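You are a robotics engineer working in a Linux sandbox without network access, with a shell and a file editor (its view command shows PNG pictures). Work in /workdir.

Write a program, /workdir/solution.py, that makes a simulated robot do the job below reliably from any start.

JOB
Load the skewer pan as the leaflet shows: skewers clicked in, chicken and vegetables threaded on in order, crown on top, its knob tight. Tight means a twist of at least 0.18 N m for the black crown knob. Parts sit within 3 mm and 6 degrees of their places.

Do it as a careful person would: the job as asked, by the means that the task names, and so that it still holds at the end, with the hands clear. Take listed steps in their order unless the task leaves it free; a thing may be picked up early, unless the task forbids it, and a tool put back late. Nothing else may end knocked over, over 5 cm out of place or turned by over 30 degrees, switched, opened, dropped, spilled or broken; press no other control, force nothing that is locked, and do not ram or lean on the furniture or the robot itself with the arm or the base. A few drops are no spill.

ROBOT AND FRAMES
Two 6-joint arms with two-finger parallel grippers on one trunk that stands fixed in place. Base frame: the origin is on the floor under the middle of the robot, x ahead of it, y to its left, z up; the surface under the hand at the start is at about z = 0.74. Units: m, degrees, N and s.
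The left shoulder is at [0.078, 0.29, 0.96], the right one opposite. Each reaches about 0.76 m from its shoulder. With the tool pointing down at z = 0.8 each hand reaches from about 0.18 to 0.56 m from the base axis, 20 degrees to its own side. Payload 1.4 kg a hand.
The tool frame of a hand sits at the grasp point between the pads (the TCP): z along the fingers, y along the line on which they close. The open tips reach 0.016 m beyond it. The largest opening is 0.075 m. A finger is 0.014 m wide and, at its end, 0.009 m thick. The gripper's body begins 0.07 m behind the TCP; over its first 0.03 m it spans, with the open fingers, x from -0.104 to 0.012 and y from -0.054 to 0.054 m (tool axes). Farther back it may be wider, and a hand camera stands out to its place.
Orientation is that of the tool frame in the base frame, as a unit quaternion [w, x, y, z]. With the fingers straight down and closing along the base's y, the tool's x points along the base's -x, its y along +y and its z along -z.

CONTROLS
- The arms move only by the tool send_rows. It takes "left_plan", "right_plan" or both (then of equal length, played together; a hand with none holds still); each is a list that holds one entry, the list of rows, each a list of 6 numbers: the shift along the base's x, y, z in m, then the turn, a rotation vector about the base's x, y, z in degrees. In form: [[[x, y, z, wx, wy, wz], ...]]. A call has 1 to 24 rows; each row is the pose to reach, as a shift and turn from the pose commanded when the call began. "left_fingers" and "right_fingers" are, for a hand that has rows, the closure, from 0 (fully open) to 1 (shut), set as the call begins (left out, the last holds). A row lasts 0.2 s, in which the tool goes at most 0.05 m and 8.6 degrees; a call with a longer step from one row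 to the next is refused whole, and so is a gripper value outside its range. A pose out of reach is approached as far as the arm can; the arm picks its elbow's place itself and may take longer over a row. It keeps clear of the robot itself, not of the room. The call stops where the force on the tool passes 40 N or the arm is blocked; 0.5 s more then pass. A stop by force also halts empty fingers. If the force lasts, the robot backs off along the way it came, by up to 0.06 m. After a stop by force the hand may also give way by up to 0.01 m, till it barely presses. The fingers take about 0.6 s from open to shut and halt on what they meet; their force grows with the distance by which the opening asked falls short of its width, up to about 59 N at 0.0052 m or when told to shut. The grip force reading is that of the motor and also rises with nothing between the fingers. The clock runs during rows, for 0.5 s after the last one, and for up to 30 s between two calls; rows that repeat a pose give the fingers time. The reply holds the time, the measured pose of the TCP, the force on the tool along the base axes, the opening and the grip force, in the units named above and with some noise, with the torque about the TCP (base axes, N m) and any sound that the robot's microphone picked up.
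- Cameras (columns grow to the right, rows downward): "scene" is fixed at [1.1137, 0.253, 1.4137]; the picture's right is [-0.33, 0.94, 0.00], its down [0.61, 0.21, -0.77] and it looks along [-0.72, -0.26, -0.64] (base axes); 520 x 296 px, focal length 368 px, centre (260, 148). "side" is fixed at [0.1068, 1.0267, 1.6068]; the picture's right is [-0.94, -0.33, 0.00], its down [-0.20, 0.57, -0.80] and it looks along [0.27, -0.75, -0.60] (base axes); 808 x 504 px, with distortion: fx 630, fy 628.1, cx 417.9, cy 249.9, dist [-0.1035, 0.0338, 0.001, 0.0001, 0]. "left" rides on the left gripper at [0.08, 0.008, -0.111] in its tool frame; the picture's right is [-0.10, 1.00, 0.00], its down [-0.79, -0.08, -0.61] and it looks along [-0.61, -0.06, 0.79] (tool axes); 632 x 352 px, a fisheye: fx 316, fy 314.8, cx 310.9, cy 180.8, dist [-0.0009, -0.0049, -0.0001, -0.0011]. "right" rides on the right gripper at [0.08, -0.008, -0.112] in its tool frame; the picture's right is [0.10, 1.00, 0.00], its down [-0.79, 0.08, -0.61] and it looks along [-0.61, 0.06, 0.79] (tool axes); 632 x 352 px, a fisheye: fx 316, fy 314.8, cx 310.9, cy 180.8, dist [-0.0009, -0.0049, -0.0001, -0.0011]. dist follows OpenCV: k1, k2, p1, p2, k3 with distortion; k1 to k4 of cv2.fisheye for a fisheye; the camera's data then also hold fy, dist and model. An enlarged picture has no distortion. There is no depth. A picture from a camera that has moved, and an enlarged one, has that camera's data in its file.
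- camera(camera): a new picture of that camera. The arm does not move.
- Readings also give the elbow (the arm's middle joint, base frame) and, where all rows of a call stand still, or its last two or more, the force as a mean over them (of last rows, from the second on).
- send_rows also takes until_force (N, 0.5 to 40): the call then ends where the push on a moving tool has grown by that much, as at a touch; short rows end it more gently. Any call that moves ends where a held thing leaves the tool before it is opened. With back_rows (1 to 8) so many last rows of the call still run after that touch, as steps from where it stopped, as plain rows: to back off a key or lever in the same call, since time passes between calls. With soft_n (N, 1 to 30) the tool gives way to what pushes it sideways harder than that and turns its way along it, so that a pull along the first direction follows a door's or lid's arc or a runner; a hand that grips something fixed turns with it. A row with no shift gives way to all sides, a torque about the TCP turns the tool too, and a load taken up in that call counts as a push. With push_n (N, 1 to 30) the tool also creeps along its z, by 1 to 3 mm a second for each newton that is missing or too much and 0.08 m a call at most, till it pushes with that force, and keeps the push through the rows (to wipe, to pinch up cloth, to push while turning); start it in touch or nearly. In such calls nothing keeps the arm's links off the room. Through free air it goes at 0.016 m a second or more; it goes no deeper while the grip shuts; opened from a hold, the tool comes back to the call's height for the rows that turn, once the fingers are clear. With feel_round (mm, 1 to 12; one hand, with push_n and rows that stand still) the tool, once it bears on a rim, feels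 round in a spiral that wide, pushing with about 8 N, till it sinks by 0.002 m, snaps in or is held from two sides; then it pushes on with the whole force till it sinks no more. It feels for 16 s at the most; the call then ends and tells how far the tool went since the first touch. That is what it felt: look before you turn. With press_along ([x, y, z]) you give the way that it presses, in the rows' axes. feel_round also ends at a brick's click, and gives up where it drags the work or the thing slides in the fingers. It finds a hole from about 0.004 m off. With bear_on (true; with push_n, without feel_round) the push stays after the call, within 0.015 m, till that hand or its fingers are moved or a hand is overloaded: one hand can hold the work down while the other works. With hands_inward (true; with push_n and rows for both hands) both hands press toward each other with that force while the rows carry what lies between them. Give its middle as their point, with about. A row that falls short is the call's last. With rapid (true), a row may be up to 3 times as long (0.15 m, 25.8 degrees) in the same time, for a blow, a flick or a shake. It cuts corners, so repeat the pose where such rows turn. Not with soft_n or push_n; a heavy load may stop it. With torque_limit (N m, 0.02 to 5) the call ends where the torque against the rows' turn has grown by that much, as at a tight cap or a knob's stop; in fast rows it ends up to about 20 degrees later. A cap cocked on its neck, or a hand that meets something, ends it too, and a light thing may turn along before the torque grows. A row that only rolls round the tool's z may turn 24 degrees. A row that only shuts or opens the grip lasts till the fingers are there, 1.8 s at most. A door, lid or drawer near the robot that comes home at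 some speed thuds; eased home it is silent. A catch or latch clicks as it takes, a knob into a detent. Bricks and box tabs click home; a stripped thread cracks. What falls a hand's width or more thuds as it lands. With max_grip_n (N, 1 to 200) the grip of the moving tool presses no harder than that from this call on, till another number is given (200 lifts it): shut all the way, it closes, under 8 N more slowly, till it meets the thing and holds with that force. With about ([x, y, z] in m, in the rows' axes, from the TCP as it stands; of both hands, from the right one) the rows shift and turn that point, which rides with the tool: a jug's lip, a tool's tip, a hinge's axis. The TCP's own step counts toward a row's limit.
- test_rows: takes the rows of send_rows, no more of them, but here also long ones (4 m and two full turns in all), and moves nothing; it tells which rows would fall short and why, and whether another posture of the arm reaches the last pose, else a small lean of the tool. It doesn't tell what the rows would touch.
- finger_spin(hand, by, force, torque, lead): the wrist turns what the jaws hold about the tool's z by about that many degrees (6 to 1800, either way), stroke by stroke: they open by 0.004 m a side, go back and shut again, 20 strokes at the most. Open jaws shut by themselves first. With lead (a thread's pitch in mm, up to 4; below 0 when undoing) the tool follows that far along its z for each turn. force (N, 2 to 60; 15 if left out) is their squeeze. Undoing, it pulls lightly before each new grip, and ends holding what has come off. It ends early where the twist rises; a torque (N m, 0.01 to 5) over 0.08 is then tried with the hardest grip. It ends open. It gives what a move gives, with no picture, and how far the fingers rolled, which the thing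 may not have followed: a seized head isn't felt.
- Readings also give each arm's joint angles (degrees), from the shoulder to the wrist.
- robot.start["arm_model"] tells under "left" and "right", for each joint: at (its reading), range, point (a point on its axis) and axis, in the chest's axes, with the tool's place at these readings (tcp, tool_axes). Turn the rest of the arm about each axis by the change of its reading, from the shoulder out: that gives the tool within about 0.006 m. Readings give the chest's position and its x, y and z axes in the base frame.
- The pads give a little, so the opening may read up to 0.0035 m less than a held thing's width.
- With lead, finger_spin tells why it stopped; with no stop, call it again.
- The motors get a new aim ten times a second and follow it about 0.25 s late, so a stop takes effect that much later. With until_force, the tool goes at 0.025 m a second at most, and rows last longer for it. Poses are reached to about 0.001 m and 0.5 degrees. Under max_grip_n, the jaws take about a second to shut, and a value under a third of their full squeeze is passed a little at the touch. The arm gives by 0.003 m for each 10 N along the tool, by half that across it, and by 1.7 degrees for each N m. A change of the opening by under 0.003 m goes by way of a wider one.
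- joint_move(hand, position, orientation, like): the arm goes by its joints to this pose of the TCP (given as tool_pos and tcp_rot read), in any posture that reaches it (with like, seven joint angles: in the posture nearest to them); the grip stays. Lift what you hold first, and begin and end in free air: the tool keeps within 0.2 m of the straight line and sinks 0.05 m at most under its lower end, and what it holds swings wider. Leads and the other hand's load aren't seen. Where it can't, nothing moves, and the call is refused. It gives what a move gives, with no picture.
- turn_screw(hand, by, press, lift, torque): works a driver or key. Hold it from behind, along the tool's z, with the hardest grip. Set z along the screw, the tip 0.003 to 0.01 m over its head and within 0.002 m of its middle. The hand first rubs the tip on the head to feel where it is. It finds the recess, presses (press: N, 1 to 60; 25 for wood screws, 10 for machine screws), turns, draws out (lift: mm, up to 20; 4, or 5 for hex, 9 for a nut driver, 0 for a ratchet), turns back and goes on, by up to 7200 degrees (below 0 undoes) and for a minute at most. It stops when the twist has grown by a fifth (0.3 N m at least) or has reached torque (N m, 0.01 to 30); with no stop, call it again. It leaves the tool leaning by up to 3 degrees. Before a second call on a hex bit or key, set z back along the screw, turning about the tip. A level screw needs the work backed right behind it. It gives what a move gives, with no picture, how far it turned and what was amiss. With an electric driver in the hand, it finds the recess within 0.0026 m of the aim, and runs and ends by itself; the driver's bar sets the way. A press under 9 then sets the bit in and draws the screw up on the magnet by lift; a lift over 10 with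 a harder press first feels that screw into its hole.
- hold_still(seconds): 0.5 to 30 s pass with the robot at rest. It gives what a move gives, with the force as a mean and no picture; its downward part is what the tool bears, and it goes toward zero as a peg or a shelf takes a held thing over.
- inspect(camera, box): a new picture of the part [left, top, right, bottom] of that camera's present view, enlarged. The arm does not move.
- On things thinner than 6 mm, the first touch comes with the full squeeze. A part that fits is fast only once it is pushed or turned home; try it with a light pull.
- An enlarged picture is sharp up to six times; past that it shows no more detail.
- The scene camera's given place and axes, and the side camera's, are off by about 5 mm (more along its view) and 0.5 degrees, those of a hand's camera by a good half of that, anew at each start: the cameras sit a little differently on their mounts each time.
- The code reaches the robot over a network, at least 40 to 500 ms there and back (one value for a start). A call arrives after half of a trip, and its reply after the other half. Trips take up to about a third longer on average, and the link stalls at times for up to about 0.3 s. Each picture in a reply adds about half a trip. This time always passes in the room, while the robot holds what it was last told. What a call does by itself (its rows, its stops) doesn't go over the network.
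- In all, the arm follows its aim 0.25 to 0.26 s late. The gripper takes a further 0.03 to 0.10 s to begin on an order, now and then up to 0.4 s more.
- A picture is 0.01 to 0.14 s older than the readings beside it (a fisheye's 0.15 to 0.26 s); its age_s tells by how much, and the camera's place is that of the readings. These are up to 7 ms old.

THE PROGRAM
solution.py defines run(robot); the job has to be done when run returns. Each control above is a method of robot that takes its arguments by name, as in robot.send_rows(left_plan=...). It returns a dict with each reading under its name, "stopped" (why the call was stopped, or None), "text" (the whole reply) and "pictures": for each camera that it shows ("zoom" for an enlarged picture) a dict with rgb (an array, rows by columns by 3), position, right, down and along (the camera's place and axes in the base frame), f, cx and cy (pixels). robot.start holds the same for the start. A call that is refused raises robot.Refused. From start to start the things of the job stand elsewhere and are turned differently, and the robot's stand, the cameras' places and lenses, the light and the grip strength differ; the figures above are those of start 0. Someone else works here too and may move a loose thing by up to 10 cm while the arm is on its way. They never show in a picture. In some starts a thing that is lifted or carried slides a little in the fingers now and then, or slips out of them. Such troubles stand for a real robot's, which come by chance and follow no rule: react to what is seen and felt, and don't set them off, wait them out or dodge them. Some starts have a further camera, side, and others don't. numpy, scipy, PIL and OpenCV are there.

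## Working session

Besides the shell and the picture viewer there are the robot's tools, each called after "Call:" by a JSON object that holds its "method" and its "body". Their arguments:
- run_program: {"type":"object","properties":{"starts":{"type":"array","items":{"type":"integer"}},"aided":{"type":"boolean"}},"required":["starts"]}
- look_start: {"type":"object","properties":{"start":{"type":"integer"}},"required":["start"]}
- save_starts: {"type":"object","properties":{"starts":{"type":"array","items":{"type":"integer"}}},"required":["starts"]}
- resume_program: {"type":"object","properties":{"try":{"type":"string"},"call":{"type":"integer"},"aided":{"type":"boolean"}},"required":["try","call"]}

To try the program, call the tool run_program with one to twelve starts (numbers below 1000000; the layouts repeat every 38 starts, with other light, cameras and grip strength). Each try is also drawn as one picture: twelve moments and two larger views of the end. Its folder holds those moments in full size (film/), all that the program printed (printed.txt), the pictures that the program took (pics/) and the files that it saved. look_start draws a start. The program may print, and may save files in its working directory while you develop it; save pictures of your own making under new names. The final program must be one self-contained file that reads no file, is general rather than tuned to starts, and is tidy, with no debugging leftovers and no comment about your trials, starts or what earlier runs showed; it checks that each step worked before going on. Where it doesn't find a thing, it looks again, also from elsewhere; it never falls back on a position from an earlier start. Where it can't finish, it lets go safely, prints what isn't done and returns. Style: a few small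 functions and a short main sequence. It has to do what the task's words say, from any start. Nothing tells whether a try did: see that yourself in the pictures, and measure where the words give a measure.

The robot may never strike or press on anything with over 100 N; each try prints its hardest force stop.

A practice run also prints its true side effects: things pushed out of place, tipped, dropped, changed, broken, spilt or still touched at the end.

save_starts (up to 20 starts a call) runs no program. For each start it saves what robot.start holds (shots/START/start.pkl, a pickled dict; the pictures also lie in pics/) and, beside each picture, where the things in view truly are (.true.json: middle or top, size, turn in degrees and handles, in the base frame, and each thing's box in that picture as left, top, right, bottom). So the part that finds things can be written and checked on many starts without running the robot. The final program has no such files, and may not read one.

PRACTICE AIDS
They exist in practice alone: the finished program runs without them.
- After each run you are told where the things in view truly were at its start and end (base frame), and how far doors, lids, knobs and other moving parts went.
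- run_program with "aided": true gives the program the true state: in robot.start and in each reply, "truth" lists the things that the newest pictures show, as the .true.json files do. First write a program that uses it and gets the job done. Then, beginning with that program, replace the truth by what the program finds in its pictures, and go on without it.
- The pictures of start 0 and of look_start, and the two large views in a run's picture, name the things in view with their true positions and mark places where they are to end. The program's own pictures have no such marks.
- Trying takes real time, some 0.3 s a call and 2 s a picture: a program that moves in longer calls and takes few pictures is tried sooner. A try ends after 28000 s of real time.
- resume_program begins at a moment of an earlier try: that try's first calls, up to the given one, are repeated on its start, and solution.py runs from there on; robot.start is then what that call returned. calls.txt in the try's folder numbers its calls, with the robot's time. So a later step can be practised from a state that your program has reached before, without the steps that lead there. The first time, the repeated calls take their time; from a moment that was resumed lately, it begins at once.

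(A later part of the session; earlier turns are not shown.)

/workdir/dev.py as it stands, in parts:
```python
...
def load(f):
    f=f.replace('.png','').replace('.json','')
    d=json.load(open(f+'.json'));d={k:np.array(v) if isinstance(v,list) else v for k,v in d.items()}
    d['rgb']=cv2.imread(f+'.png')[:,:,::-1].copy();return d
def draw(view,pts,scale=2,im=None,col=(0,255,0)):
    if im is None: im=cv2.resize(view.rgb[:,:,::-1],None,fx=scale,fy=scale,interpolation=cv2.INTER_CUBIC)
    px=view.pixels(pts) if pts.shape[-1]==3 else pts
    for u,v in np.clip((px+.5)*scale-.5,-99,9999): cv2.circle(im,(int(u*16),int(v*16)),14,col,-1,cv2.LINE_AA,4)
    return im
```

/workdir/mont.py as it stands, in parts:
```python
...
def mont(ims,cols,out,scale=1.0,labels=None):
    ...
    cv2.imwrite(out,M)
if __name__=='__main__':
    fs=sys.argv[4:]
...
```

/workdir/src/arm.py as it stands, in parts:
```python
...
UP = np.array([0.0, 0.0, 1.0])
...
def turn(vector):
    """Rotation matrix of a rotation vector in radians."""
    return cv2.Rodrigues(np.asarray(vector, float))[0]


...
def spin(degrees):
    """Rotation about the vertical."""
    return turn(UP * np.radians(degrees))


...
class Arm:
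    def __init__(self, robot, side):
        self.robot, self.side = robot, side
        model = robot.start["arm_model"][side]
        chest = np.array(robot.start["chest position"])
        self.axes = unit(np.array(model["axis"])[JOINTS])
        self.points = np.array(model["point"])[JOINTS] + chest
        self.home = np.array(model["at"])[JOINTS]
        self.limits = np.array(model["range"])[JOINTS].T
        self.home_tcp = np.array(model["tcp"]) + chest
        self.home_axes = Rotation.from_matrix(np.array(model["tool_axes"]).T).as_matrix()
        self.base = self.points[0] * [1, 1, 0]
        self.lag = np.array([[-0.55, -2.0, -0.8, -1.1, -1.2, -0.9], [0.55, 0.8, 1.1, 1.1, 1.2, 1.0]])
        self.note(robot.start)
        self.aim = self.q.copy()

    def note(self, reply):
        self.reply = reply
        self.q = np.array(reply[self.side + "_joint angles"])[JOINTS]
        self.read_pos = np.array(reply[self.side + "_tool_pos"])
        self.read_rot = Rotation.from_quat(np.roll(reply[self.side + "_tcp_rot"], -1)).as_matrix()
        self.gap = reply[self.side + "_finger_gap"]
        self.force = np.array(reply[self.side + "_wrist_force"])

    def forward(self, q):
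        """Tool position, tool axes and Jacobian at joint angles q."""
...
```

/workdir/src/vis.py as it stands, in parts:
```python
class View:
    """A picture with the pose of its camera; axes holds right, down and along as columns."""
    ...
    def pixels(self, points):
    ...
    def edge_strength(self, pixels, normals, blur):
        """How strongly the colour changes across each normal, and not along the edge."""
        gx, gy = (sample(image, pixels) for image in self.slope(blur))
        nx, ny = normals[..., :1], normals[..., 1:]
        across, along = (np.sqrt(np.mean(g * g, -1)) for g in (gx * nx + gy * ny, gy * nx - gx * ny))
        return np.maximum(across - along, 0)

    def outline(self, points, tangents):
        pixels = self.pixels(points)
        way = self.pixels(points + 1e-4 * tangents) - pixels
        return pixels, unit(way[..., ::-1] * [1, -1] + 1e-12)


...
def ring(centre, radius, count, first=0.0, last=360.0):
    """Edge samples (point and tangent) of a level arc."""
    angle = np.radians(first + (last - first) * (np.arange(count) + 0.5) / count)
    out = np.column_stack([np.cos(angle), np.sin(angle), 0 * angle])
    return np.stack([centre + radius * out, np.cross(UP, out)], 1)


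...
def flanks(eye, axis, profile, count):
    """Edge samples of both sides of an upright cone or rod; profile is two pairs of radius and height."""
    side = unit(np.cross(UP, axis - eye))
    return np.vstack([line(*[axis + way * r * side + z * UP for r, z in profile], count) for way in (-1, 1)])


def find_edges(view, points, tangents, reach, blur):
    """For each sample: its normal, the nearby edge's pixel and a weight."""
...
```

View /workdir/pics/m.png

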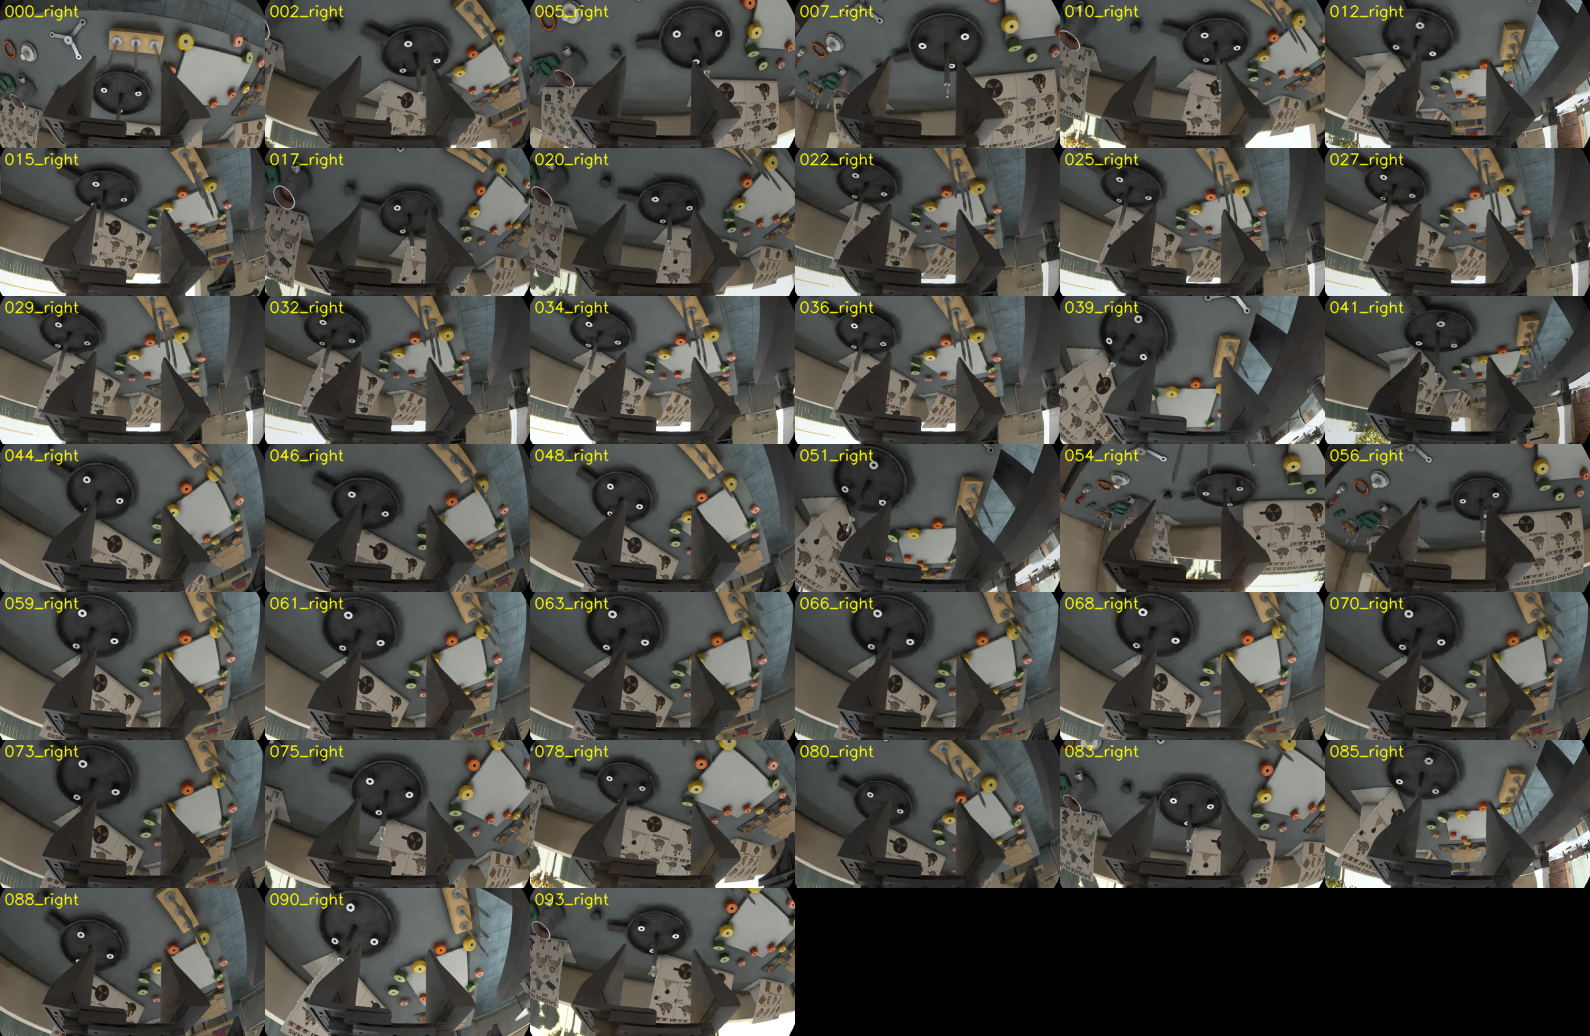

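```bash
cd /workdir && head -20 runs/011_start1/calls.txt | cut -c1-200; for f in 002 005 007 010; do python -c "
import json
d=json.load(open('runs/011_start1/pics/${f}_right.json'));print({k:d[k] for k in d if k in ('position','along','age_s')})"; done; ls runs/011_start1/pics | grep true | head
```

```text
1 2.6 s send_rows
2 2.9 s camera
3 5.9 s send_rows
4 6.3 s camera
5 8.4 s send_rows
6 8.7 s camera
7 11.9 s send_rows
8 12.2 s camera
9 15.5 s send_rows
10 15.8 s camera
11 18.6 s send_rows
12 19.0 s camera
13 21.8 s send_rows
14 22.1 s camera
15 24.1 s send_rows
16 24.4 s camera
17 27.4 s send_rows
18 27.8 s camera
19 29.3 s send_rows
20 29.6 s camera
{'position': [0.3208, -0.2484, 1.0139], 'along': [0.6994, 0.4809, -0.529], 'age_s': 0.166}
{'position': [0.3178, -0.1114, 1.0581], 'along': [0.7548, -0.0774, -0.6515], 'age_s': 0.183}
{'position': [0.2819, 0.0079, 1.0264], 'along': [0.7596, -0.3001, -0.577], 'age_s': 0.173}
{'position': [0.2749, -0.2184, 1.0242], 'along': [0.8319, 0.3399, -0.4387], 'age_s': 0.176}
```

```bash
cd /workdir && cat > c1.py <<'EOF'
from dev import *
import types
def mkarm(model,chest,side):
    st={'arm_model':model,'chest position':chest,side+'_joint angles':model[side]['at'],side+'_tool_pos':[0,0,0],side+'_tcp_rot':[1,0,0,0],side+'_finger_gap':0,side+'_wrist_force':[0,0,0]}
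    return Arm(types.SimpleNamespace(start=st),side)
so=np.array([[.062*np.cos(a),.062*np.sin(a),.0294] for a in np.radians([-30,90,210])])
def panmodel(eye):
    O=np.zeros(3)
    M=[ring(UP*.02,.1,60,20,340),ring(UP*.135,.006,8),ring(UP*.163,.002,6),flanks(eye,O,[(.006,.03),(.006,.135)],10),flanks(eye,O,[(.003,.14),(.003,.16)],5)]
    for s in so: M+=[ring(s,.01,20),ring(s,.0045,8)]
    return np.vstack(M)
def fitpan(v,c,yaw):
    def pts(x):
        R=turn(x[3:])@spin(yaw);t=c+x[:3];M=panmodel((v.pos-t)@R)@R.T;return M[:,0]+t,M[:,1]
    # coarse: image shift by rotating about the camera
    P,T=pts(np.zeros(6));px,n=v.outline(P,T)
    best=None
    g=np.mgrid[-40:41:1.5,-40:41:1.5].reshape(2,-1).T
    sc=np.sqrt(v.edge_strength(px[None]+g[:,None],n[None],1.5)).mean(1);d=g[sc.argmax()]
    x=least_squares(lambda x:np.r_[(v.pixels(pts(x)[0])-px-d).ravel(),x[3:]*100],np.zeros(6)).x
    for reach in (6,4,3,2,2):
        n,e,w=find_edges(v,*pts(x),reach,.8)
        f=lambda x:np.r_[np.sqrt(w)*np.sum((v.pixels(pts(x)[0])-e)*n,1),x[3:]*10]
        s=least_squares(f,x,loss='cauchy',f_scale=reach/5,x_scale=1e-3);x=s.x
    r=s.fun[:-3];ok=(np.abs(r)<.7)&(w>.3)
    return x,P[ok],n[ok],e[ok],w[ok],pts(x)[0]
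if __name__=='__main__':
    run=sys.argv[1]
    c,yaw,log,moves,model,chest=pickle.load(open(f'runs/{run}/cal.pkl','rb'))
    if len(sys.argv)>2: c=np.array([*map(float,sys.argv[2:4]),.74])-0.0335*np.array([np.cos(np.radians(yaw)),np.sin(np.radians(yaw)),0])
    out=[];ims=[]
    for side,q,p,R,pic,aim in log:
        v=View(pic);x,P,n,e,w,al=fitpan(v,c+[0,0,.002],yaw)
        print(side,q,x[:3]*1000,np.degrees(x[3:]),len(w))
        out.append((side,q,p,R,aim,v,x,P,n,e,w));u=v.pixels(c).astype(int)*2
        im=cv2.copyMakeBorder(draw(v,al),400,400,400,400,0);ims.append(im[u[1]+400-130:u[1]+400+200,u[0]+400-180:u[0]+400+180])
    for o in out: o[5].slopes={}
    pickle.dump(([(a,b,c_,d,e_,(v.pos,v.axes,v.f,v.centre,v.fisheye),x,P,n,e,w) for a,b,c_,d,e_,v,x,P,n,e,w in out],model,chest,moves),open(f'runs/{run}/fit.pkl','wb'))
    mont(ims[:30],6,'pics/m.png')
EOF
cat mont.py; python c1.py 011_start1 0.578 -0.115
```

```text
import sys,cv2,numpy as np
def mont(ims,cols,out,scale=1.0,labels=None):
    ims=[cv2.imread(i) if isinstance(i,str) else i for i in ims]
    ims=[cv2.resize(i,None,fx=scale,fy=scale,interpolation=cv2.INTER_AREA if scale<1 else cv2.INTER_CUBIC) for i in ims]
    h=max(i.shape[0] for i in ims);w=max(i.shape[1] for i in ims)
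    rows=-(-len(ims)//cols)
    M=np.zeros((rows*h,cols*w,3),np.uint8)
    for k,i in enumerate(ims):
        i=i.copy()
        if labels: cv2.putText(i,str(labels[k]),(4,16),0,0.5,(0,255,255),1,cv2.LINE_AA)
        M[k//cols*h:k//cols*h+i.shape[0],k%cols*w:k%cols*w+i.shape[1]]=i
    cv2.imwrite(out,M)
if __name__=='__main__':
    fs=sys.argv[4:]
    mont(fs,int(sys.argv[2]),sys.argv[1],float(sys.argv[3]),[f.split('/')[-1][:-4] for f in fs])
right [ 17.10  13.60  98.60  48.00  85.30 -12.30] [ 29.23 -19.80  21.20] [ 1.03 -4.85 -4.41] 50
right [25.40 27.80 72.20 70.40 96.60 35.30] [-53.05  48.95 -14.57] [3.38 8.84 2.97] 52
right [ 40.30  31.10  71.90  70.10 105.50  64.80] [-20.10  44.75 -19.86] [2.36 0.80 4.37] 59
right [ 21.40   2.90 107.30  43.60  91.40   2.80] [-31.72  46.97   6.47] [3.97 1.39 7.37] 50
right [ 11.40  27.40  78.50  63.90  68.50 -63.70] [15.25  3.86  9.58] [ 0.11 -4.55  0.63] 115
right [ 18.90  -0.90 112.40  40.10  78.20 -20.60] [11.11  6.77 21.14] [ 0.17 -3.17  0.68] 120
right [17.80 18.50 83.30 65.90 90.60  3.20] [12.36  4.47 12.64] [ 0.24 -3.66  0.94] 111
right [23.90  9.30 99.70 49.30 94.20  9.80] [12.36 11.48 19.35] [ 0.84 -3.85  0.88] 135
right [ 31.80  -4.20 117.60  36.10  79.10 -18.40] [11.79 20.19 24.36] [ 1.76 -3.71  0.84] 126
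right [ 32.40  -3.30 117.50  36.60  80.00 -17.20] [10.38 16.30 22.90] [ 1.24 -3.56  0.24] 137
right [ 32.00  -3.80 117.90  35.80  79.20 -17.90] [10.31 14.91 24.56] [ 1.74 -3.81  0.59] 140
right [ 31.60  -4.00 118.20  35.40  78.80 -18.30] [12.37 14.60 24.58] [ 1.63 -3.85  0.28] 134
right [ 31.10  -4.30 118.40  34.90  77.90 -19.10] [12.07 13.90 24.91] [ 1.48 -3.64  0.52] 138
right [ 31.50  -4.10 118.20  35.50  78.50 -18.30] [10.59 14.72 23.04] [ 1.36 -3.65  0.65] 146
right [ 31.80  -3.60 117.70  36.10  79.10 -17.70] [11.85 14.53 24.01] [ 1.47 -3.62  0.60] 141
right [ 27.80  35.00  63.00  80.00  87.30 -61.10] [11.91 11.89  8.47] [ 1.36 -3.50  1.12] 155
right [  1.30  28.30  79.60  59.60  60.20 -64.20] [14.54 -2.55  5.86] [-0.63 -4.30  0.69] 138
right [30.60 33.80 63.30 70.70 89.00 -6.10] [10.81 15.00  8.16] [ 1.88 -1.84  1.29] 105
right [28.50 23.30 85.40 56.70 87.60 -7.90] [10.27 13.11 14.62] [ 1.32 -3.44  0.49] 94
right [33.30 24.90 73.10 70.40 88.90 -6.90] [13.34 16.87 12.33] [ 2.76 -3.30  1.51] 112
right [ 23.40  33.90  68.90  72.60  79.60 -62.10] [11.98 12.49  8.29] [ 1.91 -1.81  1.41] 106
right [ 54.00  20.70  90.00  67.40 123.80  86.40] [-3.09 27.73 10.43] [ 2.79 -1.80  1.10] 115
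right [ 38.90  20.70  75.60  75.70 104.90  62.40] [ 6.70 22.44 11.88] [ 2.20 -3.01  0.89] 134
right [ 27.70  30.80  74.30  57.30  83.20 -20.10] [11.53 11.06 11.81] [ 1.24 -3.68  0.70] 124
right [ 28.40  31.00  74.10  57.70  84.60 -18.90] [10.94 14.65 10.67] [ 1.13 -3.81  0.84] 124
right [ 28.00  30.90  74.90  56.20  84.10 -19.50] [13.52 13.51 12.84] [ 1.71 -4.36  0.78] 119
right [ 27.60  30.90  75.40  55.50  83.30 -20.40] [13.87 11.88 13.66] [ 1.49 -4.24  0.57] 122
right [ 27.20  30.60  75.70  55.00  82.70 -20.90] [12.84 13.03 14.56] [ 1.29 -3.98  0.59] 122
right [ 27.70  31.60  74.30  56.40  83.60 -20.30] [11.29 13.90 10.37] [ 1.53 -4.00  0.94] 123
right [ 28.00  32.10  73.90  57.20  83.90 -19.70] [10.53 14.26 10.94] [ 1.20 -3.90  0.90] 135
right [26.70 40.70 54.50 73.50 91.70  8.70] [10.97 10.27  8.34] [ 1.16 -3.67  0.64] 139
right [44.40 18.40 81.00 60.00 99.60 23.90] [ 9.91 23.49 15.30] [ 2.76 -1.97  1.01] 101
right [36.70 14.10 91.30 60.10 89.90  0.80] [10.03 20.12 15.63] [ 2.92 -2.36  1.42] 88
right [31.40 21.90 83.50 61.90 96.70 25.70] [10.89 12.13 14.28] [ 1.56 -3.58  0.60] 127
right [ 11.20  37.10  60.60  75.40  69.40 -70.90] [15.09  2.53  7.72] [ 0.27 -4.18  0.94] 112
right [ 30.00  21.50  83.20  62.70  86.90 -14.10] [10.32 14.98 13.86] [ 1.83 -2.74  1.16] 92
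right [ 28.40  45.20  47.30  79.30  84.90 -31.50] [13.19 12.03  9.46] [ 1.79 -3.67  1.03] 135
right [32.50 13.10 87.10 58.60 98.00 20.30] [10.51 15.63 18.03] [ 1.44 -3.32  0.80] 127
left [ 35.10  43.40  50.50  77.30  77.20 -55.10] [-0.27 -7.61 -1.47] [-1.92  0.49  1.50] 132
left [ 13.40  42.90  54.80  65.20  62.50 -56.50] [ 5.48 -7.95  2.97] [-1.94  0.03  1.33] 109
left [44.10 31.80 65.20 77.50 99.70 59.90] [-3.76 -2.97 -0.91] [-1.79  1.24  2.33] 82
left [ 21.20  36.20  59.10  78.40  63.10 -75.30] [ 3.52 -3.08  0.10] [-1.57  0.33  1.35] 136
left [ 21.40  27.90  71.80  59.20  73.50 -36.10] [ 4.25 -7.08  5.01] [-1.85  0.42  1.06] 125
left [ 15.90  34.50  69.10  57.10  70.40 -42.70] [ 5.67 -3.16  6.10] [-1.83  0.62  0.81] 110
left [ 24.40  49.90  41.50  70.90  72.50 -46.00] [ 1.81 -7.13  1.61] [-1.45  0.37  0.91] 125
left [34.90 26.80 66.70 67.00 88.20 -4.70] [-0.76 -6.26  1.45] [-1.90  0.91  0.96] 130
left [ 37.30  12.80  93.60  53.80  80.10 -24.10] [-2.80 -6.25  1.65] [-2.05  0.45  0.84] 100
left [ 37.90  13.60  93.10  54.40  81.80 -23.10] [-2.50 -5.37 -2.71] [-2.41  1.49  1.15] 93
left [ 37.50  13.50  93.60  53.40  81.40 -23.50] [-0.82 -3.32  1.48] [-2.20  1.05  1.41] 96
left [ 36.90  13.20  93.70  53.00  80.50 -24.20] [-1.67 -3.44  3.21] [-2.09  0.79  1.47] 98
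left [ 36.80  12.60  94.30  52.10  80.10 -24.80] [ 0.45 -4.74  0.24] [-2.11  1.07  1.55] 99
left [ 37.20  13.10  94.10  52.60  80.70 -24.00] [-1.84 -4.55 -0.23] [-2.14  0.77  0.91] 105
left [ 37.80  13.40  93.80  53.00  81.40 -23.20] [-2.68 -6.34 -2.18] [-2.43  0.82  1.23] 106
left [ 29.30  20.90  87.60  55.20  72.00 -45.90] [ 1.24 -5.39 -0.24] [-1.66  0.81  1.37] 98
```

View /workdir/pics/m.png

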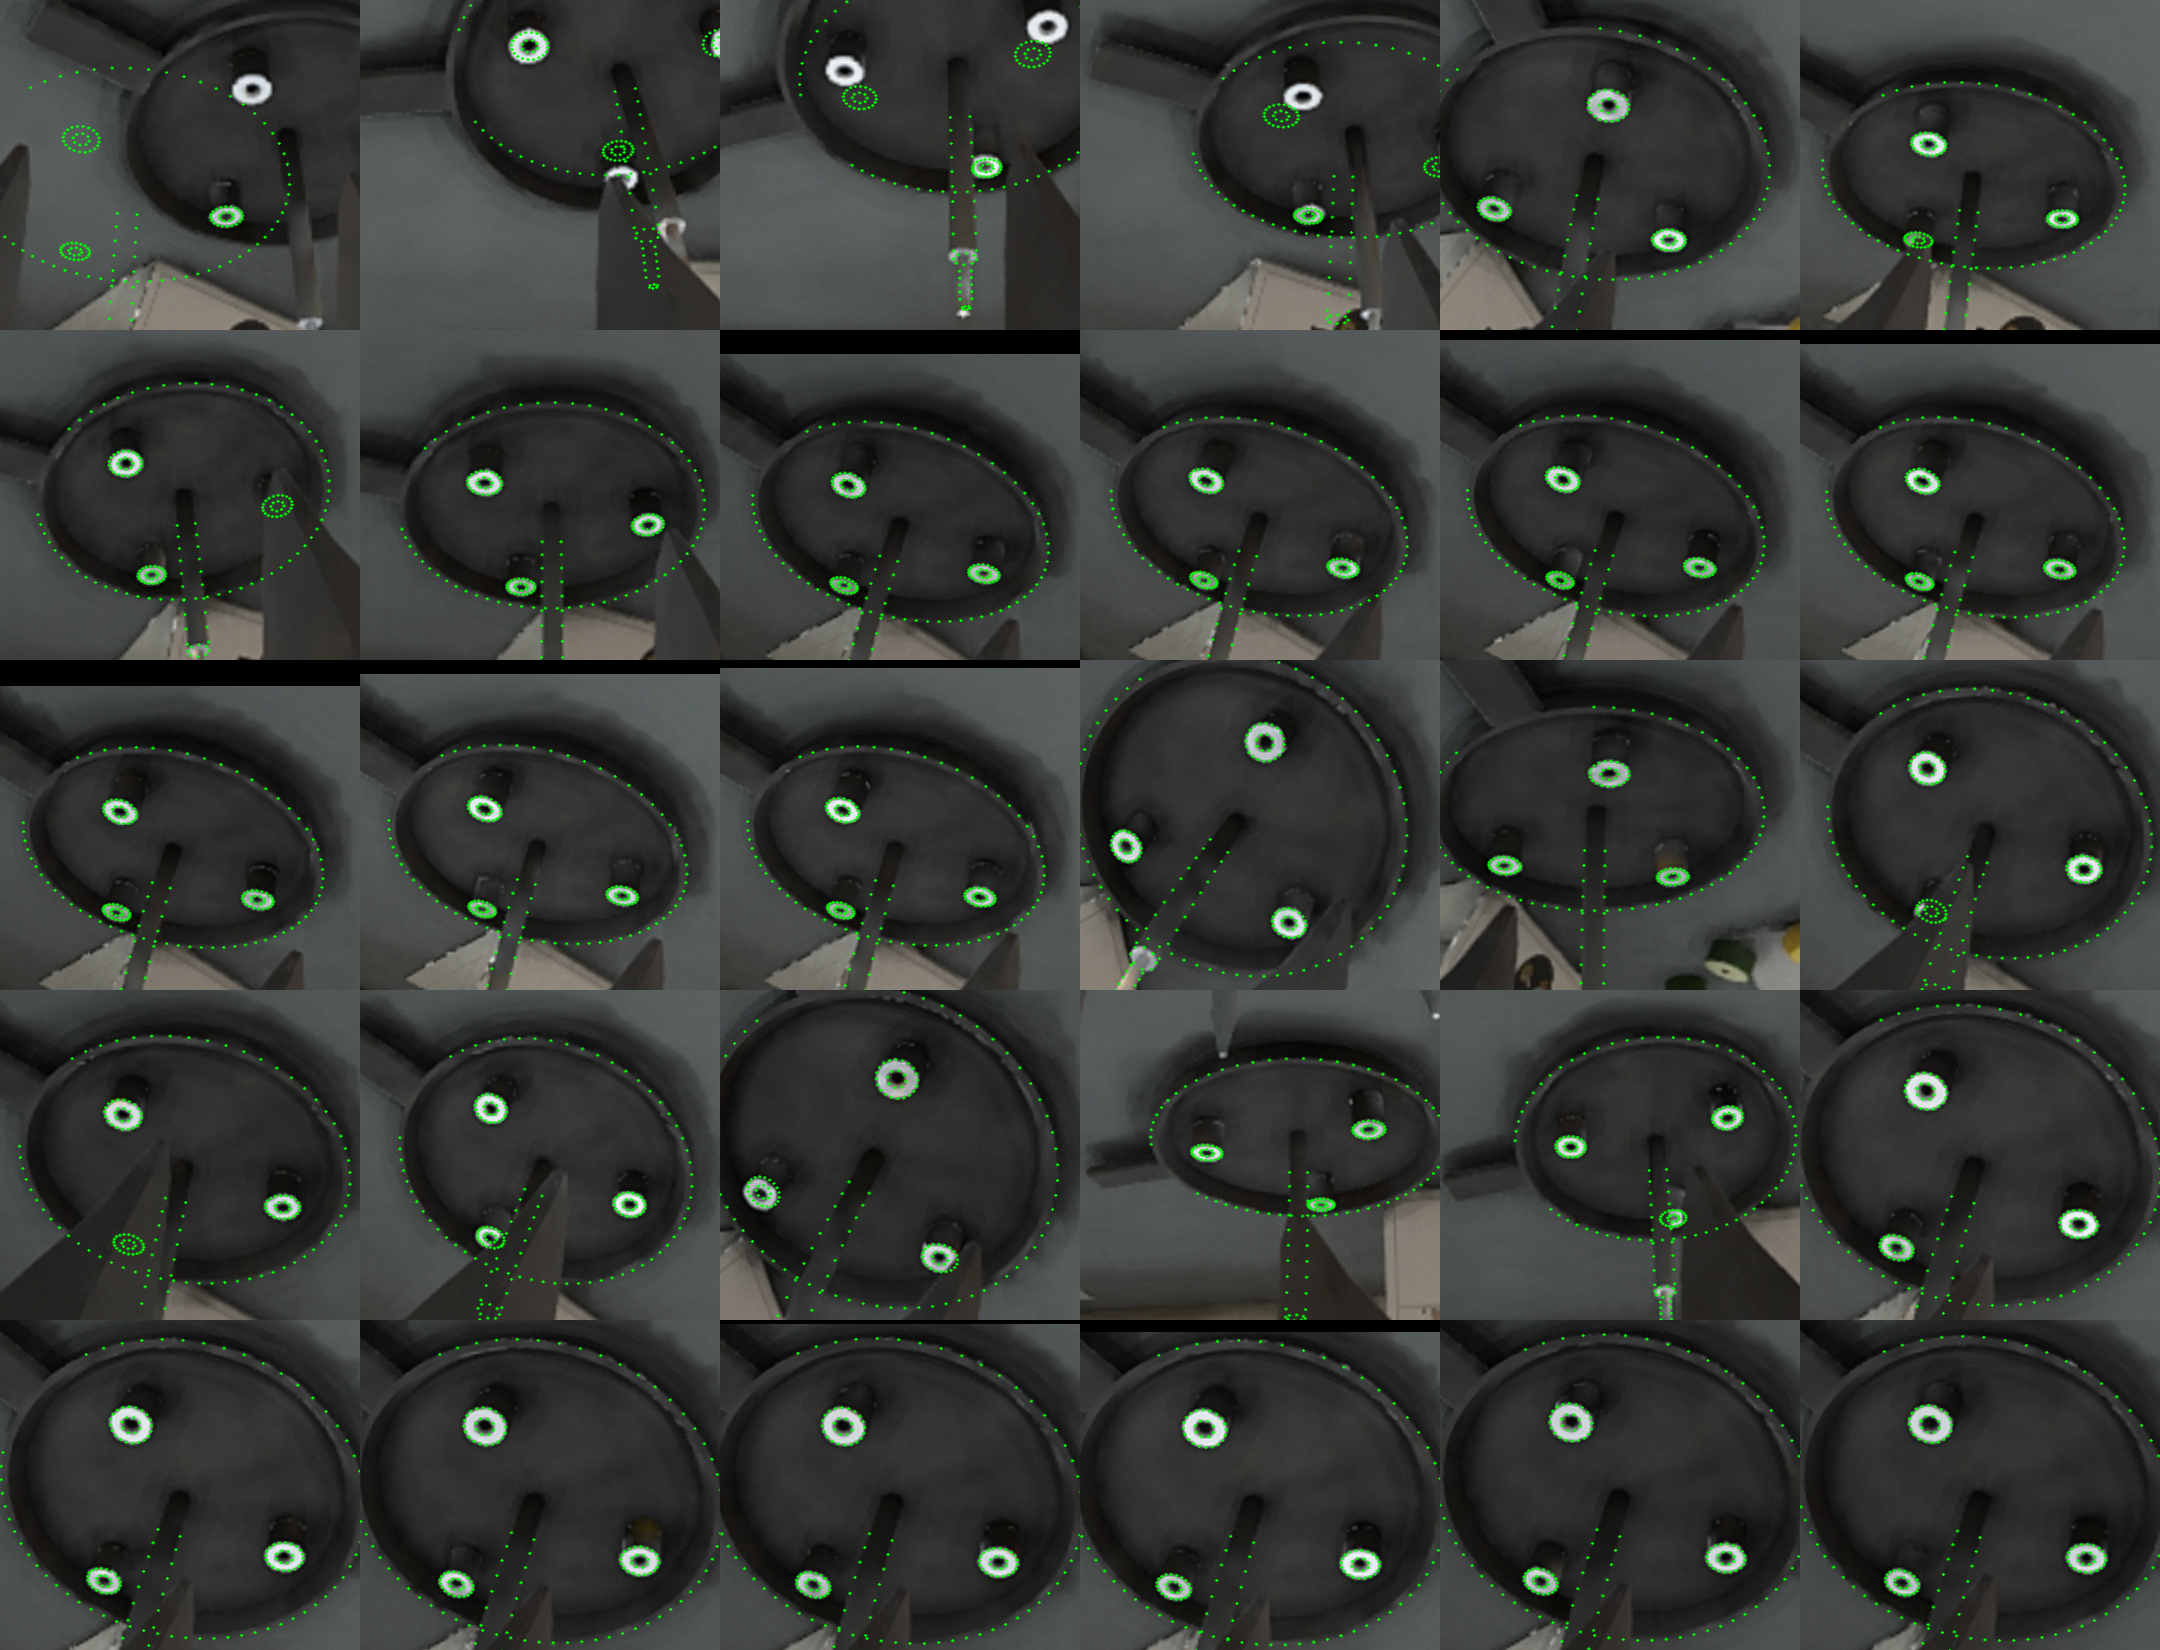

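```bash
cd /workdir && cat > c2.py <<'EOF'
from c1 import *
def mkview(t):
    v=View.__new__(View);v.pos,v.axes,v.f,v.centre,v.fisheye=t;return v
def analyse(run,side,skip=0):
    out,model,chest,moves=pickle.load(open(f'runs/{run}/fit.pkl','rb'))
    A=mkarm(model,chest,side);D=[o for o in out[skip:] if o[0]==side and len(o[-1])>=85]
    def gravity(q):
        # torque shape from a mass at the wrist/tool
        p,R,J=A.forward(q);com=p-R[:,2]*.13
        g=np.array([np.cross(J[3:,k],com-p)[2]+J[2,k] for k in range(6)]);return g
    G=np.array([gravity(o[1]) for o in D])
    def res(X):
        r=[]
        for o,g in zip(D,G):
            _,q,p,R,aim,t,x,P,n,e,w=o;v=mkview(t)
            dq=X[:6]+X[12:18]*g*10+X[18:24]*np.clip(aim-q-[0,-.6,.15,0,0,0],-1,1)+X[24:30]*(q-A.home)/50
            p0,R0,_=A.forward(q);p1,R1,_=A.forward(q+dq)
            dR=R1@R0.T;v.pos=p1+dR@(v.pos-p0)+R1@X[6:9]/1000+X[30:33]/1000;v.axes=R1@turn(np.radians(X[9:12]))@R0.T@v.axes
            v.f=v.f*(1+X[33]/100)
            r.append(np.sqrt(w)*np.sum((v.pixels(P0(P,x,t))-e)*n,1))
        return r
    def P0(P,x,t): return (P-C-x[:3])@turn(x[3:])+C
    for name,free in (('offsets',[*range(6)]),('off+cam',[*range(12)]),('off+cam+base',[*range(12),30,31,32]),('+grav',[*range(18),30,31,32]),('+backlash',[*range(12),*range(18,24),30,31,32]),('+scale',[*range(12),*range(24,33)]),('grav+back',[*range(24),30,31,32]),('all',[*range(34)])):
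        def f(y):
            X=np.zeros(34);X[free]=y;return np.r_[np.concatenate(res(X)),X*np.r_[[.5]*6,[1]*3,[5]*3,[1]*18,1,1,1,1]]
        s=least_squares(f,np.zeros(len(free)),loss='soft_l1',f_scale=.7);X=np.zeros(34);X[free]=s.x
        r=res(X);print(name,'rms',np.sqrt(np.mean(np.concatenate(r)**2)).round(3),'med view',np.median([np.sqrt(np.mean(a**2)) for a in r]).round(3))
        print('   off',X[:6],'cam',X[6:12],'base',X[30:]);
        if X[12:30].any(): print('   grav',X[12:18],'back',X[18:24],'scale',X[24:30])
c=np.array([*map(float,sys.argv[3:5]),.742]);yaw=pickle.load(open(f'runs/{sys.argv[1]}/cal.pkl','rb'))[1]
C=c-0.0335*np.array([np.cos(np.radians(yaw)),np.sin(np.radians(yaw)),0])
analyse(sys.argv[1],'right',int(sys.argv[2]));analyse(sys.argv[1],'left',int(sys.argv[2]))
EOF
time python c2.py 011_start1 4 0.578 -0.115
```

```text
offsets rms 4.503 med view 4.238
   off [-1.06 -2.15  4.44  1.23 -0.10  1.89] cam [0.00 0.00 0.00 0.00 0.00 0.00] base [0.00 0.00 0.00 0.00]
off+cam rms 3.707 med view 3.009
   off [-0.32 -0.12  3.92  1.51  0.12  2.85] cam [-19.31 -18.55 -19.16  -2.04   1.79  -0.29] base [0.00 0.00 0.00 0.00]
off+cam+base rms 2.382 med view 1.799
   off [ 0.34 -0.05  2.82  6.09 -0.93  1.96] cam [ 3.05  3.37 -0.27  0.45 -0.98 -0.07] base [40.16 -0.64  9.91  0.00]
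+grav rms 2.28 med view 1.837
   off [-0.01 -3.94  3.48  5.86 -1.26  1.69] cam [ 4.01  6.54  3.15  0.53  0.27 -0.09] base [46.24 -0.29  8.75  0.00]
   grav [-0.00 -0.62 -0.13 -1.32 -3.51  0.06] back [0.00 0.00 0.00 0.00 0.00 0.00] scale [0.00 0.00 0.00 0.00 0.00 0.00]
+backlash rms 1.759 med view 1.177
   off [-0.25  0.72  2.47  5.91 -0.89  1.56] cam [ 4.02  0.81  1.74 -0.07 -1.20 -0.14] base [36.96  0.86 14.36  0.00]
   grav [0.00 0.00 0.00 0.00 0.00 0.00] back [-0.76 -0.37 -0.19 -0.16 -0.28 -0.12] scale [0.00 0.00 0.00 0.00 0.00 0.00]
+scale rms 2.172 med view 1.657
   off [-0.09 -2.33  3.31  7.52 -1.36  2.75] cam [ 3.25  8.62  2.55  0.74 -1.11 -0.10] base [50.26  4.19 -0.21  0.00]
   grav [0.00 0.00 0.00 0.00 0.00 0.00] back [0.00 0.00 0.00 0.00 0.00 0.00] scale [ 0.76  0.69 -0.93 -2.14 -0.94  1.22]
grav+back rms 1.639 med view 1.116
   off [-0.93 -2.89  8.20  6.21 -0.96  1.33] cam [ 5.09  1.87  8.24  0.01  0.29 -0.37] base [37.69  4.88 13.54  0.00]
   grav [ 0.00 -0.56  2.25 -5.48 -3.30 -0.50] back [-0.79 -0.42 -0.15  0.00 -0.27 -0.25] scale [0.00 0.00 0.00 0.00 0.00 0.00]
all rms 1.562 med view 1.154
   off [-1.38  0.54  0.42  6.95 -1.10  1.20] cam [-3.73  2.95  0.94  0.06 -0.65 -0.23] base [28.54  0.47 -0.98 -1.31]
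   grav [ 0.00 -0.15  0.26 -0.72  0.76 -0.39] back [-0.81 -0.32 -0.08  0.03 -0.29 -0.44] scale [-0.78 -1.33 -1.19 -2.01  0.65  0.26]
offsets rms 2.101 med view 1.841
   off [ 0.17 -0.69 -0.56  2.33  2.37 -3.52] cam [0.00 0.00 0.00 0.00 0.00 0.00] base [0.00 0.00 0.00 0.00]
off+cam rms 2.036 med view 1.809
   off [ 0.19 -1.23 -1.00  2.78  2.59 -3.65] cam [-0.45  4.11  1.81  1.00  0.68  0.01] base [0.00 0.00 0.00 0.00]
off+cam+base rms 1.588 med view 1.245
   off [-2.19 -1.61 -0.22  5.13  2.89 -5.63] cam [  9.40 -16.45   5.64  -0.52  -1.14   0.33] base [ 18.23 -29.25   3.71   0.00]
+grav rms 1.454 med view 1.142
   off [ -0.82  -6.48 -14.22   5.06   1.16  -4.43] cam [  0.68 -16.30   6.88  -1.38   0.01   0.15] base [ 26.64 -12.78  -0.24   0.00]
   grav [-0.00 -0.85 -6.11  5.21  2.90  0.22] back [0.00 0.00 0.00 0.00 0.00 0.00] scale [0.00 0.00 0.00 0.00 0.00 0.00]
+backlash rms 1.068 med view 0.997
   off [ 0.02  0.81 -1.30  4.03  2.75 -3.87] cam [  9.84 -16.44   6.98  -1.29  -1.19   0.15] base [ 18.28 -10.91  15.25   0.00]
   grav [0.00 0.00 0.00 0.00 0.00 0.00] back [-0.37 -0.16 -0.07 -0.20 -0.06 -0.05] scale [0.00 0.00 0.00 0.00 0.00 0.00]
+scale rms 1.519 med view 1.243
   off [-1.95 -4.97  4.38  1.96  2.87 -0.03] cam [ 6.61 -8.59  2.03 -0.13 -0.30  4.00] base [ 29.21 -27.85   1.75   0.00]
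   grav [0.00 0.00 0.00 0.00 0.00 0.00] back [0.00 0.00 0.00 0.00 0.00 0.00] scale [ 0.76  0.30 -1.09 -0.51  0.65  1.33]
grav+back rms 0.978 med view 0.847
   off [ 0.61 -3.04 -7.48  4.02  1.43 -3.40] cam [ -0.23 -15.04  -4.50  -2.03  -1.06   0.09] base [23.69 -4.98  0.45  0.00]
   grav [ 0.00 -0.62 -3.22  4.81  5.30 -0.05] back [-0.36 -0.24 -0.16 -0.21 -0.05 -0.01] scale [0.00 0.00 0.00 0.00 0.00 0.00]
all rms 0.84 med view 0.693
   off [  0.70   6.53 -20.29   4.85   1.99  -3.16] cam [-2.92 -9.85  0.48 -1.52 -5.10  0.11] base [17.50 -7.67 -0.36 -0.14]
   grav [ 0.00  1.76 -6.91 15.59 13.87 -0.07] back [-0.45 -0.12  0.15 -0.06 -0.10 -0.04] scale [-0.28  1.59 -3.39 -7.73 -3.49  0.61]
real	2m36.674s
user	3m2.945s
sys	0m0.321s
```

```bash
cd /workdir && cat > c2.py <<'EOF'
from c1 import *
def mkview(t):
    v=View.__new__(View);v.pos,v.axes,v.f,v.centre,v.fisheye=t;return v
def analyse(run,side,skip=0):
    out,model,chest,moves=pickle.load(open(f'runs/{run}/fit.pkl','rb'))
    A=mkarm(model,chest,side);D=[o for o in out[skip:] if o[0]==side and len(o[-1])>=85]
    def gravity(q):
        p,R,J=A.forward(q);com=p-R[:,2]*.13
        return np.array([np.cross(J[3:,k],com-p)[2]+J[2,k] for k in range(6)])
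    G=np.array([gravity(o[1]) for o in D])
    def res(X):
        r=[]
        for o,g in zip(D,G):
            _,q,p,R,aim,t,x,P,n,e,w=o;v=mkview(t)
            dq=X[:6]+X[12:18]*g*10+X[18:24]*np.clip(aim-q-[0,-.6,.15,0,0,0],-1,1)+X[24:30]*(q-A.home)/50
            p0,R0,_=A.forward(q);p1,R1,_=A.forward(q+dq)
            dR=R1@R0.T;v.pos=p1+dR@(v.pos-p0)+R1@X[6:9]/1000+X[30:33]/1000;v.axes=R1@turn(np.radians(X[9:12]))@R0.T@v.axes
            v.f=v.f*(1+X[33]/100)
            r.append(np.sqrt(w)*np.sum((v.pixels(P)-e)*n,1))
        return r
    idx=np.concatenate([[k]*len(r) for k,r in enumerate(res(np.zeros(34)))])
    X0=np.zeros(34);pri=np.r_[[.5]*6,[1]*3,[5]*3,[1]*18,1,1,1,1]
    for name,free in (('offsets',[*range(6)]),('off+cam',[*range(12)]),('off+cam+base',[*range(12),30,31,32]),('+grav',[*range(18),30,31,32]),('+backlash',[*range(12),*range(18,24),30,31,32]),('+scale',[*range(12),*range(24,33)]),('grav+back',[*range(24),30,31,32]),('all',[*range(34)])):
        if name in ('offsets','off+cam'):
            r0=np.concatenate(res(X0));J=np.array([(np.concatenate(res(X0+np.eye(34)[k]*.01))-r0)/.01 for k in range(34)]).T;r0=r0-J@X0
        X=np.zeros(34);X[free]=np.linalg.lstsq(np.vstack([J[:,free],np.diag(pri[free])]),np.r_[-r0,np.zeros(len(free))],rcond=None)[0]
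        if name=='offsets':X0=X
        r=r0+J@X;print(name,'rms',np.sqrt(np.mean(r**2)).round(3),'med view',np.median([np.sqrt(np.mean(r[idx==k]**2)) for k in range(len(D))]).round(3))
        print('   off',X[:6],'cam',X[6:12],'base',X[30:]);
        if X[12:30].any(): print('   grav',X[12:18],'back',X[18:24],'scale',X[24:30])
analyse(sys.argv[1],'right',int(sys.argv[2]));analyse(sys.argv[1],'left',int(sys.argv[2]))
EOF
time python c2.py 011_start1 4
```

```text
offsets rms 2.252 med view 2.135
   off [-0.64 -1.22  2.50  0.36 -0.17  1.03] cam [0.00 0.00 0.00 0.00 0.00 0.00] base [0.00 0.00 0.00 0.00]
off+cam rms 1.893 med view 1.584
   off [-0.24 -0.21  2.09  0.60 -0.02  1.29] cam [-8.99 -7.63 -9.24 -0.88  0.93  0.03] base [0.00 0.00 0.00 0.00]
off+cam+base rms 1.209 med view 1.021
   off [-0.04  0.23  1.21  3.13 -0.42  1.05] cam [ 1.05  1.17 -3.28  0.23 -0.53 -0.20] base [18.80  1.28  4.31  0.00]
+grav rms 1.165 med view 0.998
   off [-0.32 -1.48  3.11  3.15 -0.55  0.93] cam [ 1.52  2.36 -0.14  0.29  0.20 -0.30] base [19.98  2.20  4.14  0.00]
   grav [-0.00 -0.24  0.67 -1.78 -1.80 -0.66] back [0.00 0.00 0.00 0.00 0.00 0.00] scale [0.00 0.00 0.00 0.00 0.00 0.00]
+backlash rms 0.909 med view 0.776
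   off [-0.13  0.20  0.82  3.34 -0.39  1.00] cam [ 0.90  0.26 -0.68  0.04 -0.43 -0.15] base [17.18  0.70  4.29  0.00]
   grav [0.00 0.00 0.00 0.00 0.00 0.00] back [-0.34 -0.19 -0.11 -0.08 -0.13 -0.13] scale [0.00 0.00 0.00 0.00 0.00 0.00]
+scale rms 1.121 med view 0.959
   off [-0.92  1.76 -1.70  4.08 -0.67  1.42] cam [ 0.76  3.71 -3.02  0.42 -0.37 -0.40] base [12.33 -0.35  0.23  0.00]
   grav [0.00 0.00 0.00 0.00 0.00 0.00] back [0.00 0.00 0.00 0.00 0.00 0.00] scale [-0.80 -0.65 -0.29 -0.88  0.03  0.53]
grav+back rms 0.849 med view 0.687
   off [-0.47 -1.16  4.97  3.39 -0.44  0.77] cam [ 1.51  0.79  3.14  0.05  0.28 -0.20] base [16.20  2.19  5.56  0.00]
   grav [ 0.00 -0.23  1.68 -3.63 -1.64 -1.29] back [-0.36 -0.22 -0.09  0.02 -0.14 -0.19] scale [0.00 0.00 0.00 0.00 0.00 0.00]
all rms 0.813 med view 0.698
   off [-0.97  2.43 -2.18  3.92 -0.55  0.68] cam [-3.39  1.27  0.17  0.06 -0.28 -0.20] base [ 7.45 -1.98 -0.89 -0.86]
   grav [ 0.00  0.13 -0.01 -0.06  0.68 -0.61] back [-0.37 -0.16 -0.04  0.03 -0.15 -0.25] scale [-0.90 -0.73 -0.54 -1.24  0.37  0.10]
offsets rms 1.095 med view 1.079
   off [ 0.05 -0.27 -0.47  1.39  1.16 -1.83] cam [0.00 0.00 0.00 0.00 0.00 0.00] base [0.00 0.00 0.00 0.00]
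off+cam rms 1.064 med view 1.063
   off [ 0.14 -0.58 -0.78  1.67  1.33 -1.89] cam [ 0.33  2.01  1.70  0.47  0.35 -0.04] base [0.00 0.00 0.00 0.00]
off+cam+base rms 0.881 med view 0.834
   off [-0.49 -0.55 -0.35  2.28  1.43 -2.12] cam [ 3.42 -3.32  1.98 -0.01 -0.31  0.44] base [ 6.56 -8.80  2.60  0.00]
+grav rms 0.825 med view 0.809
   off [-0.24 -2.61 -3.87  1.98  0.58 -1.75] cam [-0.86 -3.08  2.69 -0.45  0.03  0.34] base [ 8.13 -4.49  1.45  0.00]
   grav [-0.00 -0.34 -1.80  0.92  2.25  0.35] back [0.00 0.00 0.00 0.00 0.00 0.00] scale [0.00 0.00 0.00 0.00 0.00 0.00]
+backlash rms 0.647 med view 0.653
   off [ 0.29  0.23 -1.52  2.53  1.30 -1.37] cam [ 3.04 -2.60  1.85 -0.32 -0.15  0.30] base [ 5.36 -2.99  1.79  0.00]
   grav [0.00 0.00 0.00 0.00 0.00 0.00] back [-0.23 -0.10 -0.10 -0.13 -0.01 -0.17] scale [0.00 0.00 0.00 0.00 0.00 0.00]
+scale rms 0.851 med view 0.727
   off [-0.11 -0.25 -0.63  1.49  1.31 -2.13] cam [ 0.57 -2.43  1.13  0.11  0.21  0.35] base [ 2.81 -4.81  1.50  0.00]
   grav [0.00 0.00 0.00 0.00 0.00 0.00] back [0.00 0.00 0.00 0.00 0.00 0.00] scale [-0.63  0.21  0.06 -0.32  0.38 -0.21]
grav+back rms 0.609 med view 0.584
   off [ 0.41 -0.99 -1.72  1.95  0.90 -1.36] cam [ 0.40 -1.76 -0.32 -0.57 -0.26  0.17] base [ 5.83 -2.24  1.48  0.00]
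   grav [-0.00 -0.21 -0.57  1.23  2.36 -0.15] back [-0.21 -0.15 -0.15 -0.13 -0.01 -0.11] scale [0.00 0.00 0.00 0.00 0.00 0.00]
all rms 0.578 med view 0.555
   off [ 0.53 -0.21 -3.40  2.82  1.10 -1.71] cam [-0.74 -2.18  0.28 -0.30 -0.62  0.23] base [ 1.77 -1.07  0.30 -0.28]
   grav [ 0.00 -0.41 -0.40  2.58  2.58 -0.05] back [-0.17 -0.16 -0.07 -0.06 -0.01 -0.04] scale [-0.72 -0.11  0.42 -0.91 -0.31 -0.14]
real	0m4.257s
user	0m4.625s
sys	0m0.117s
```

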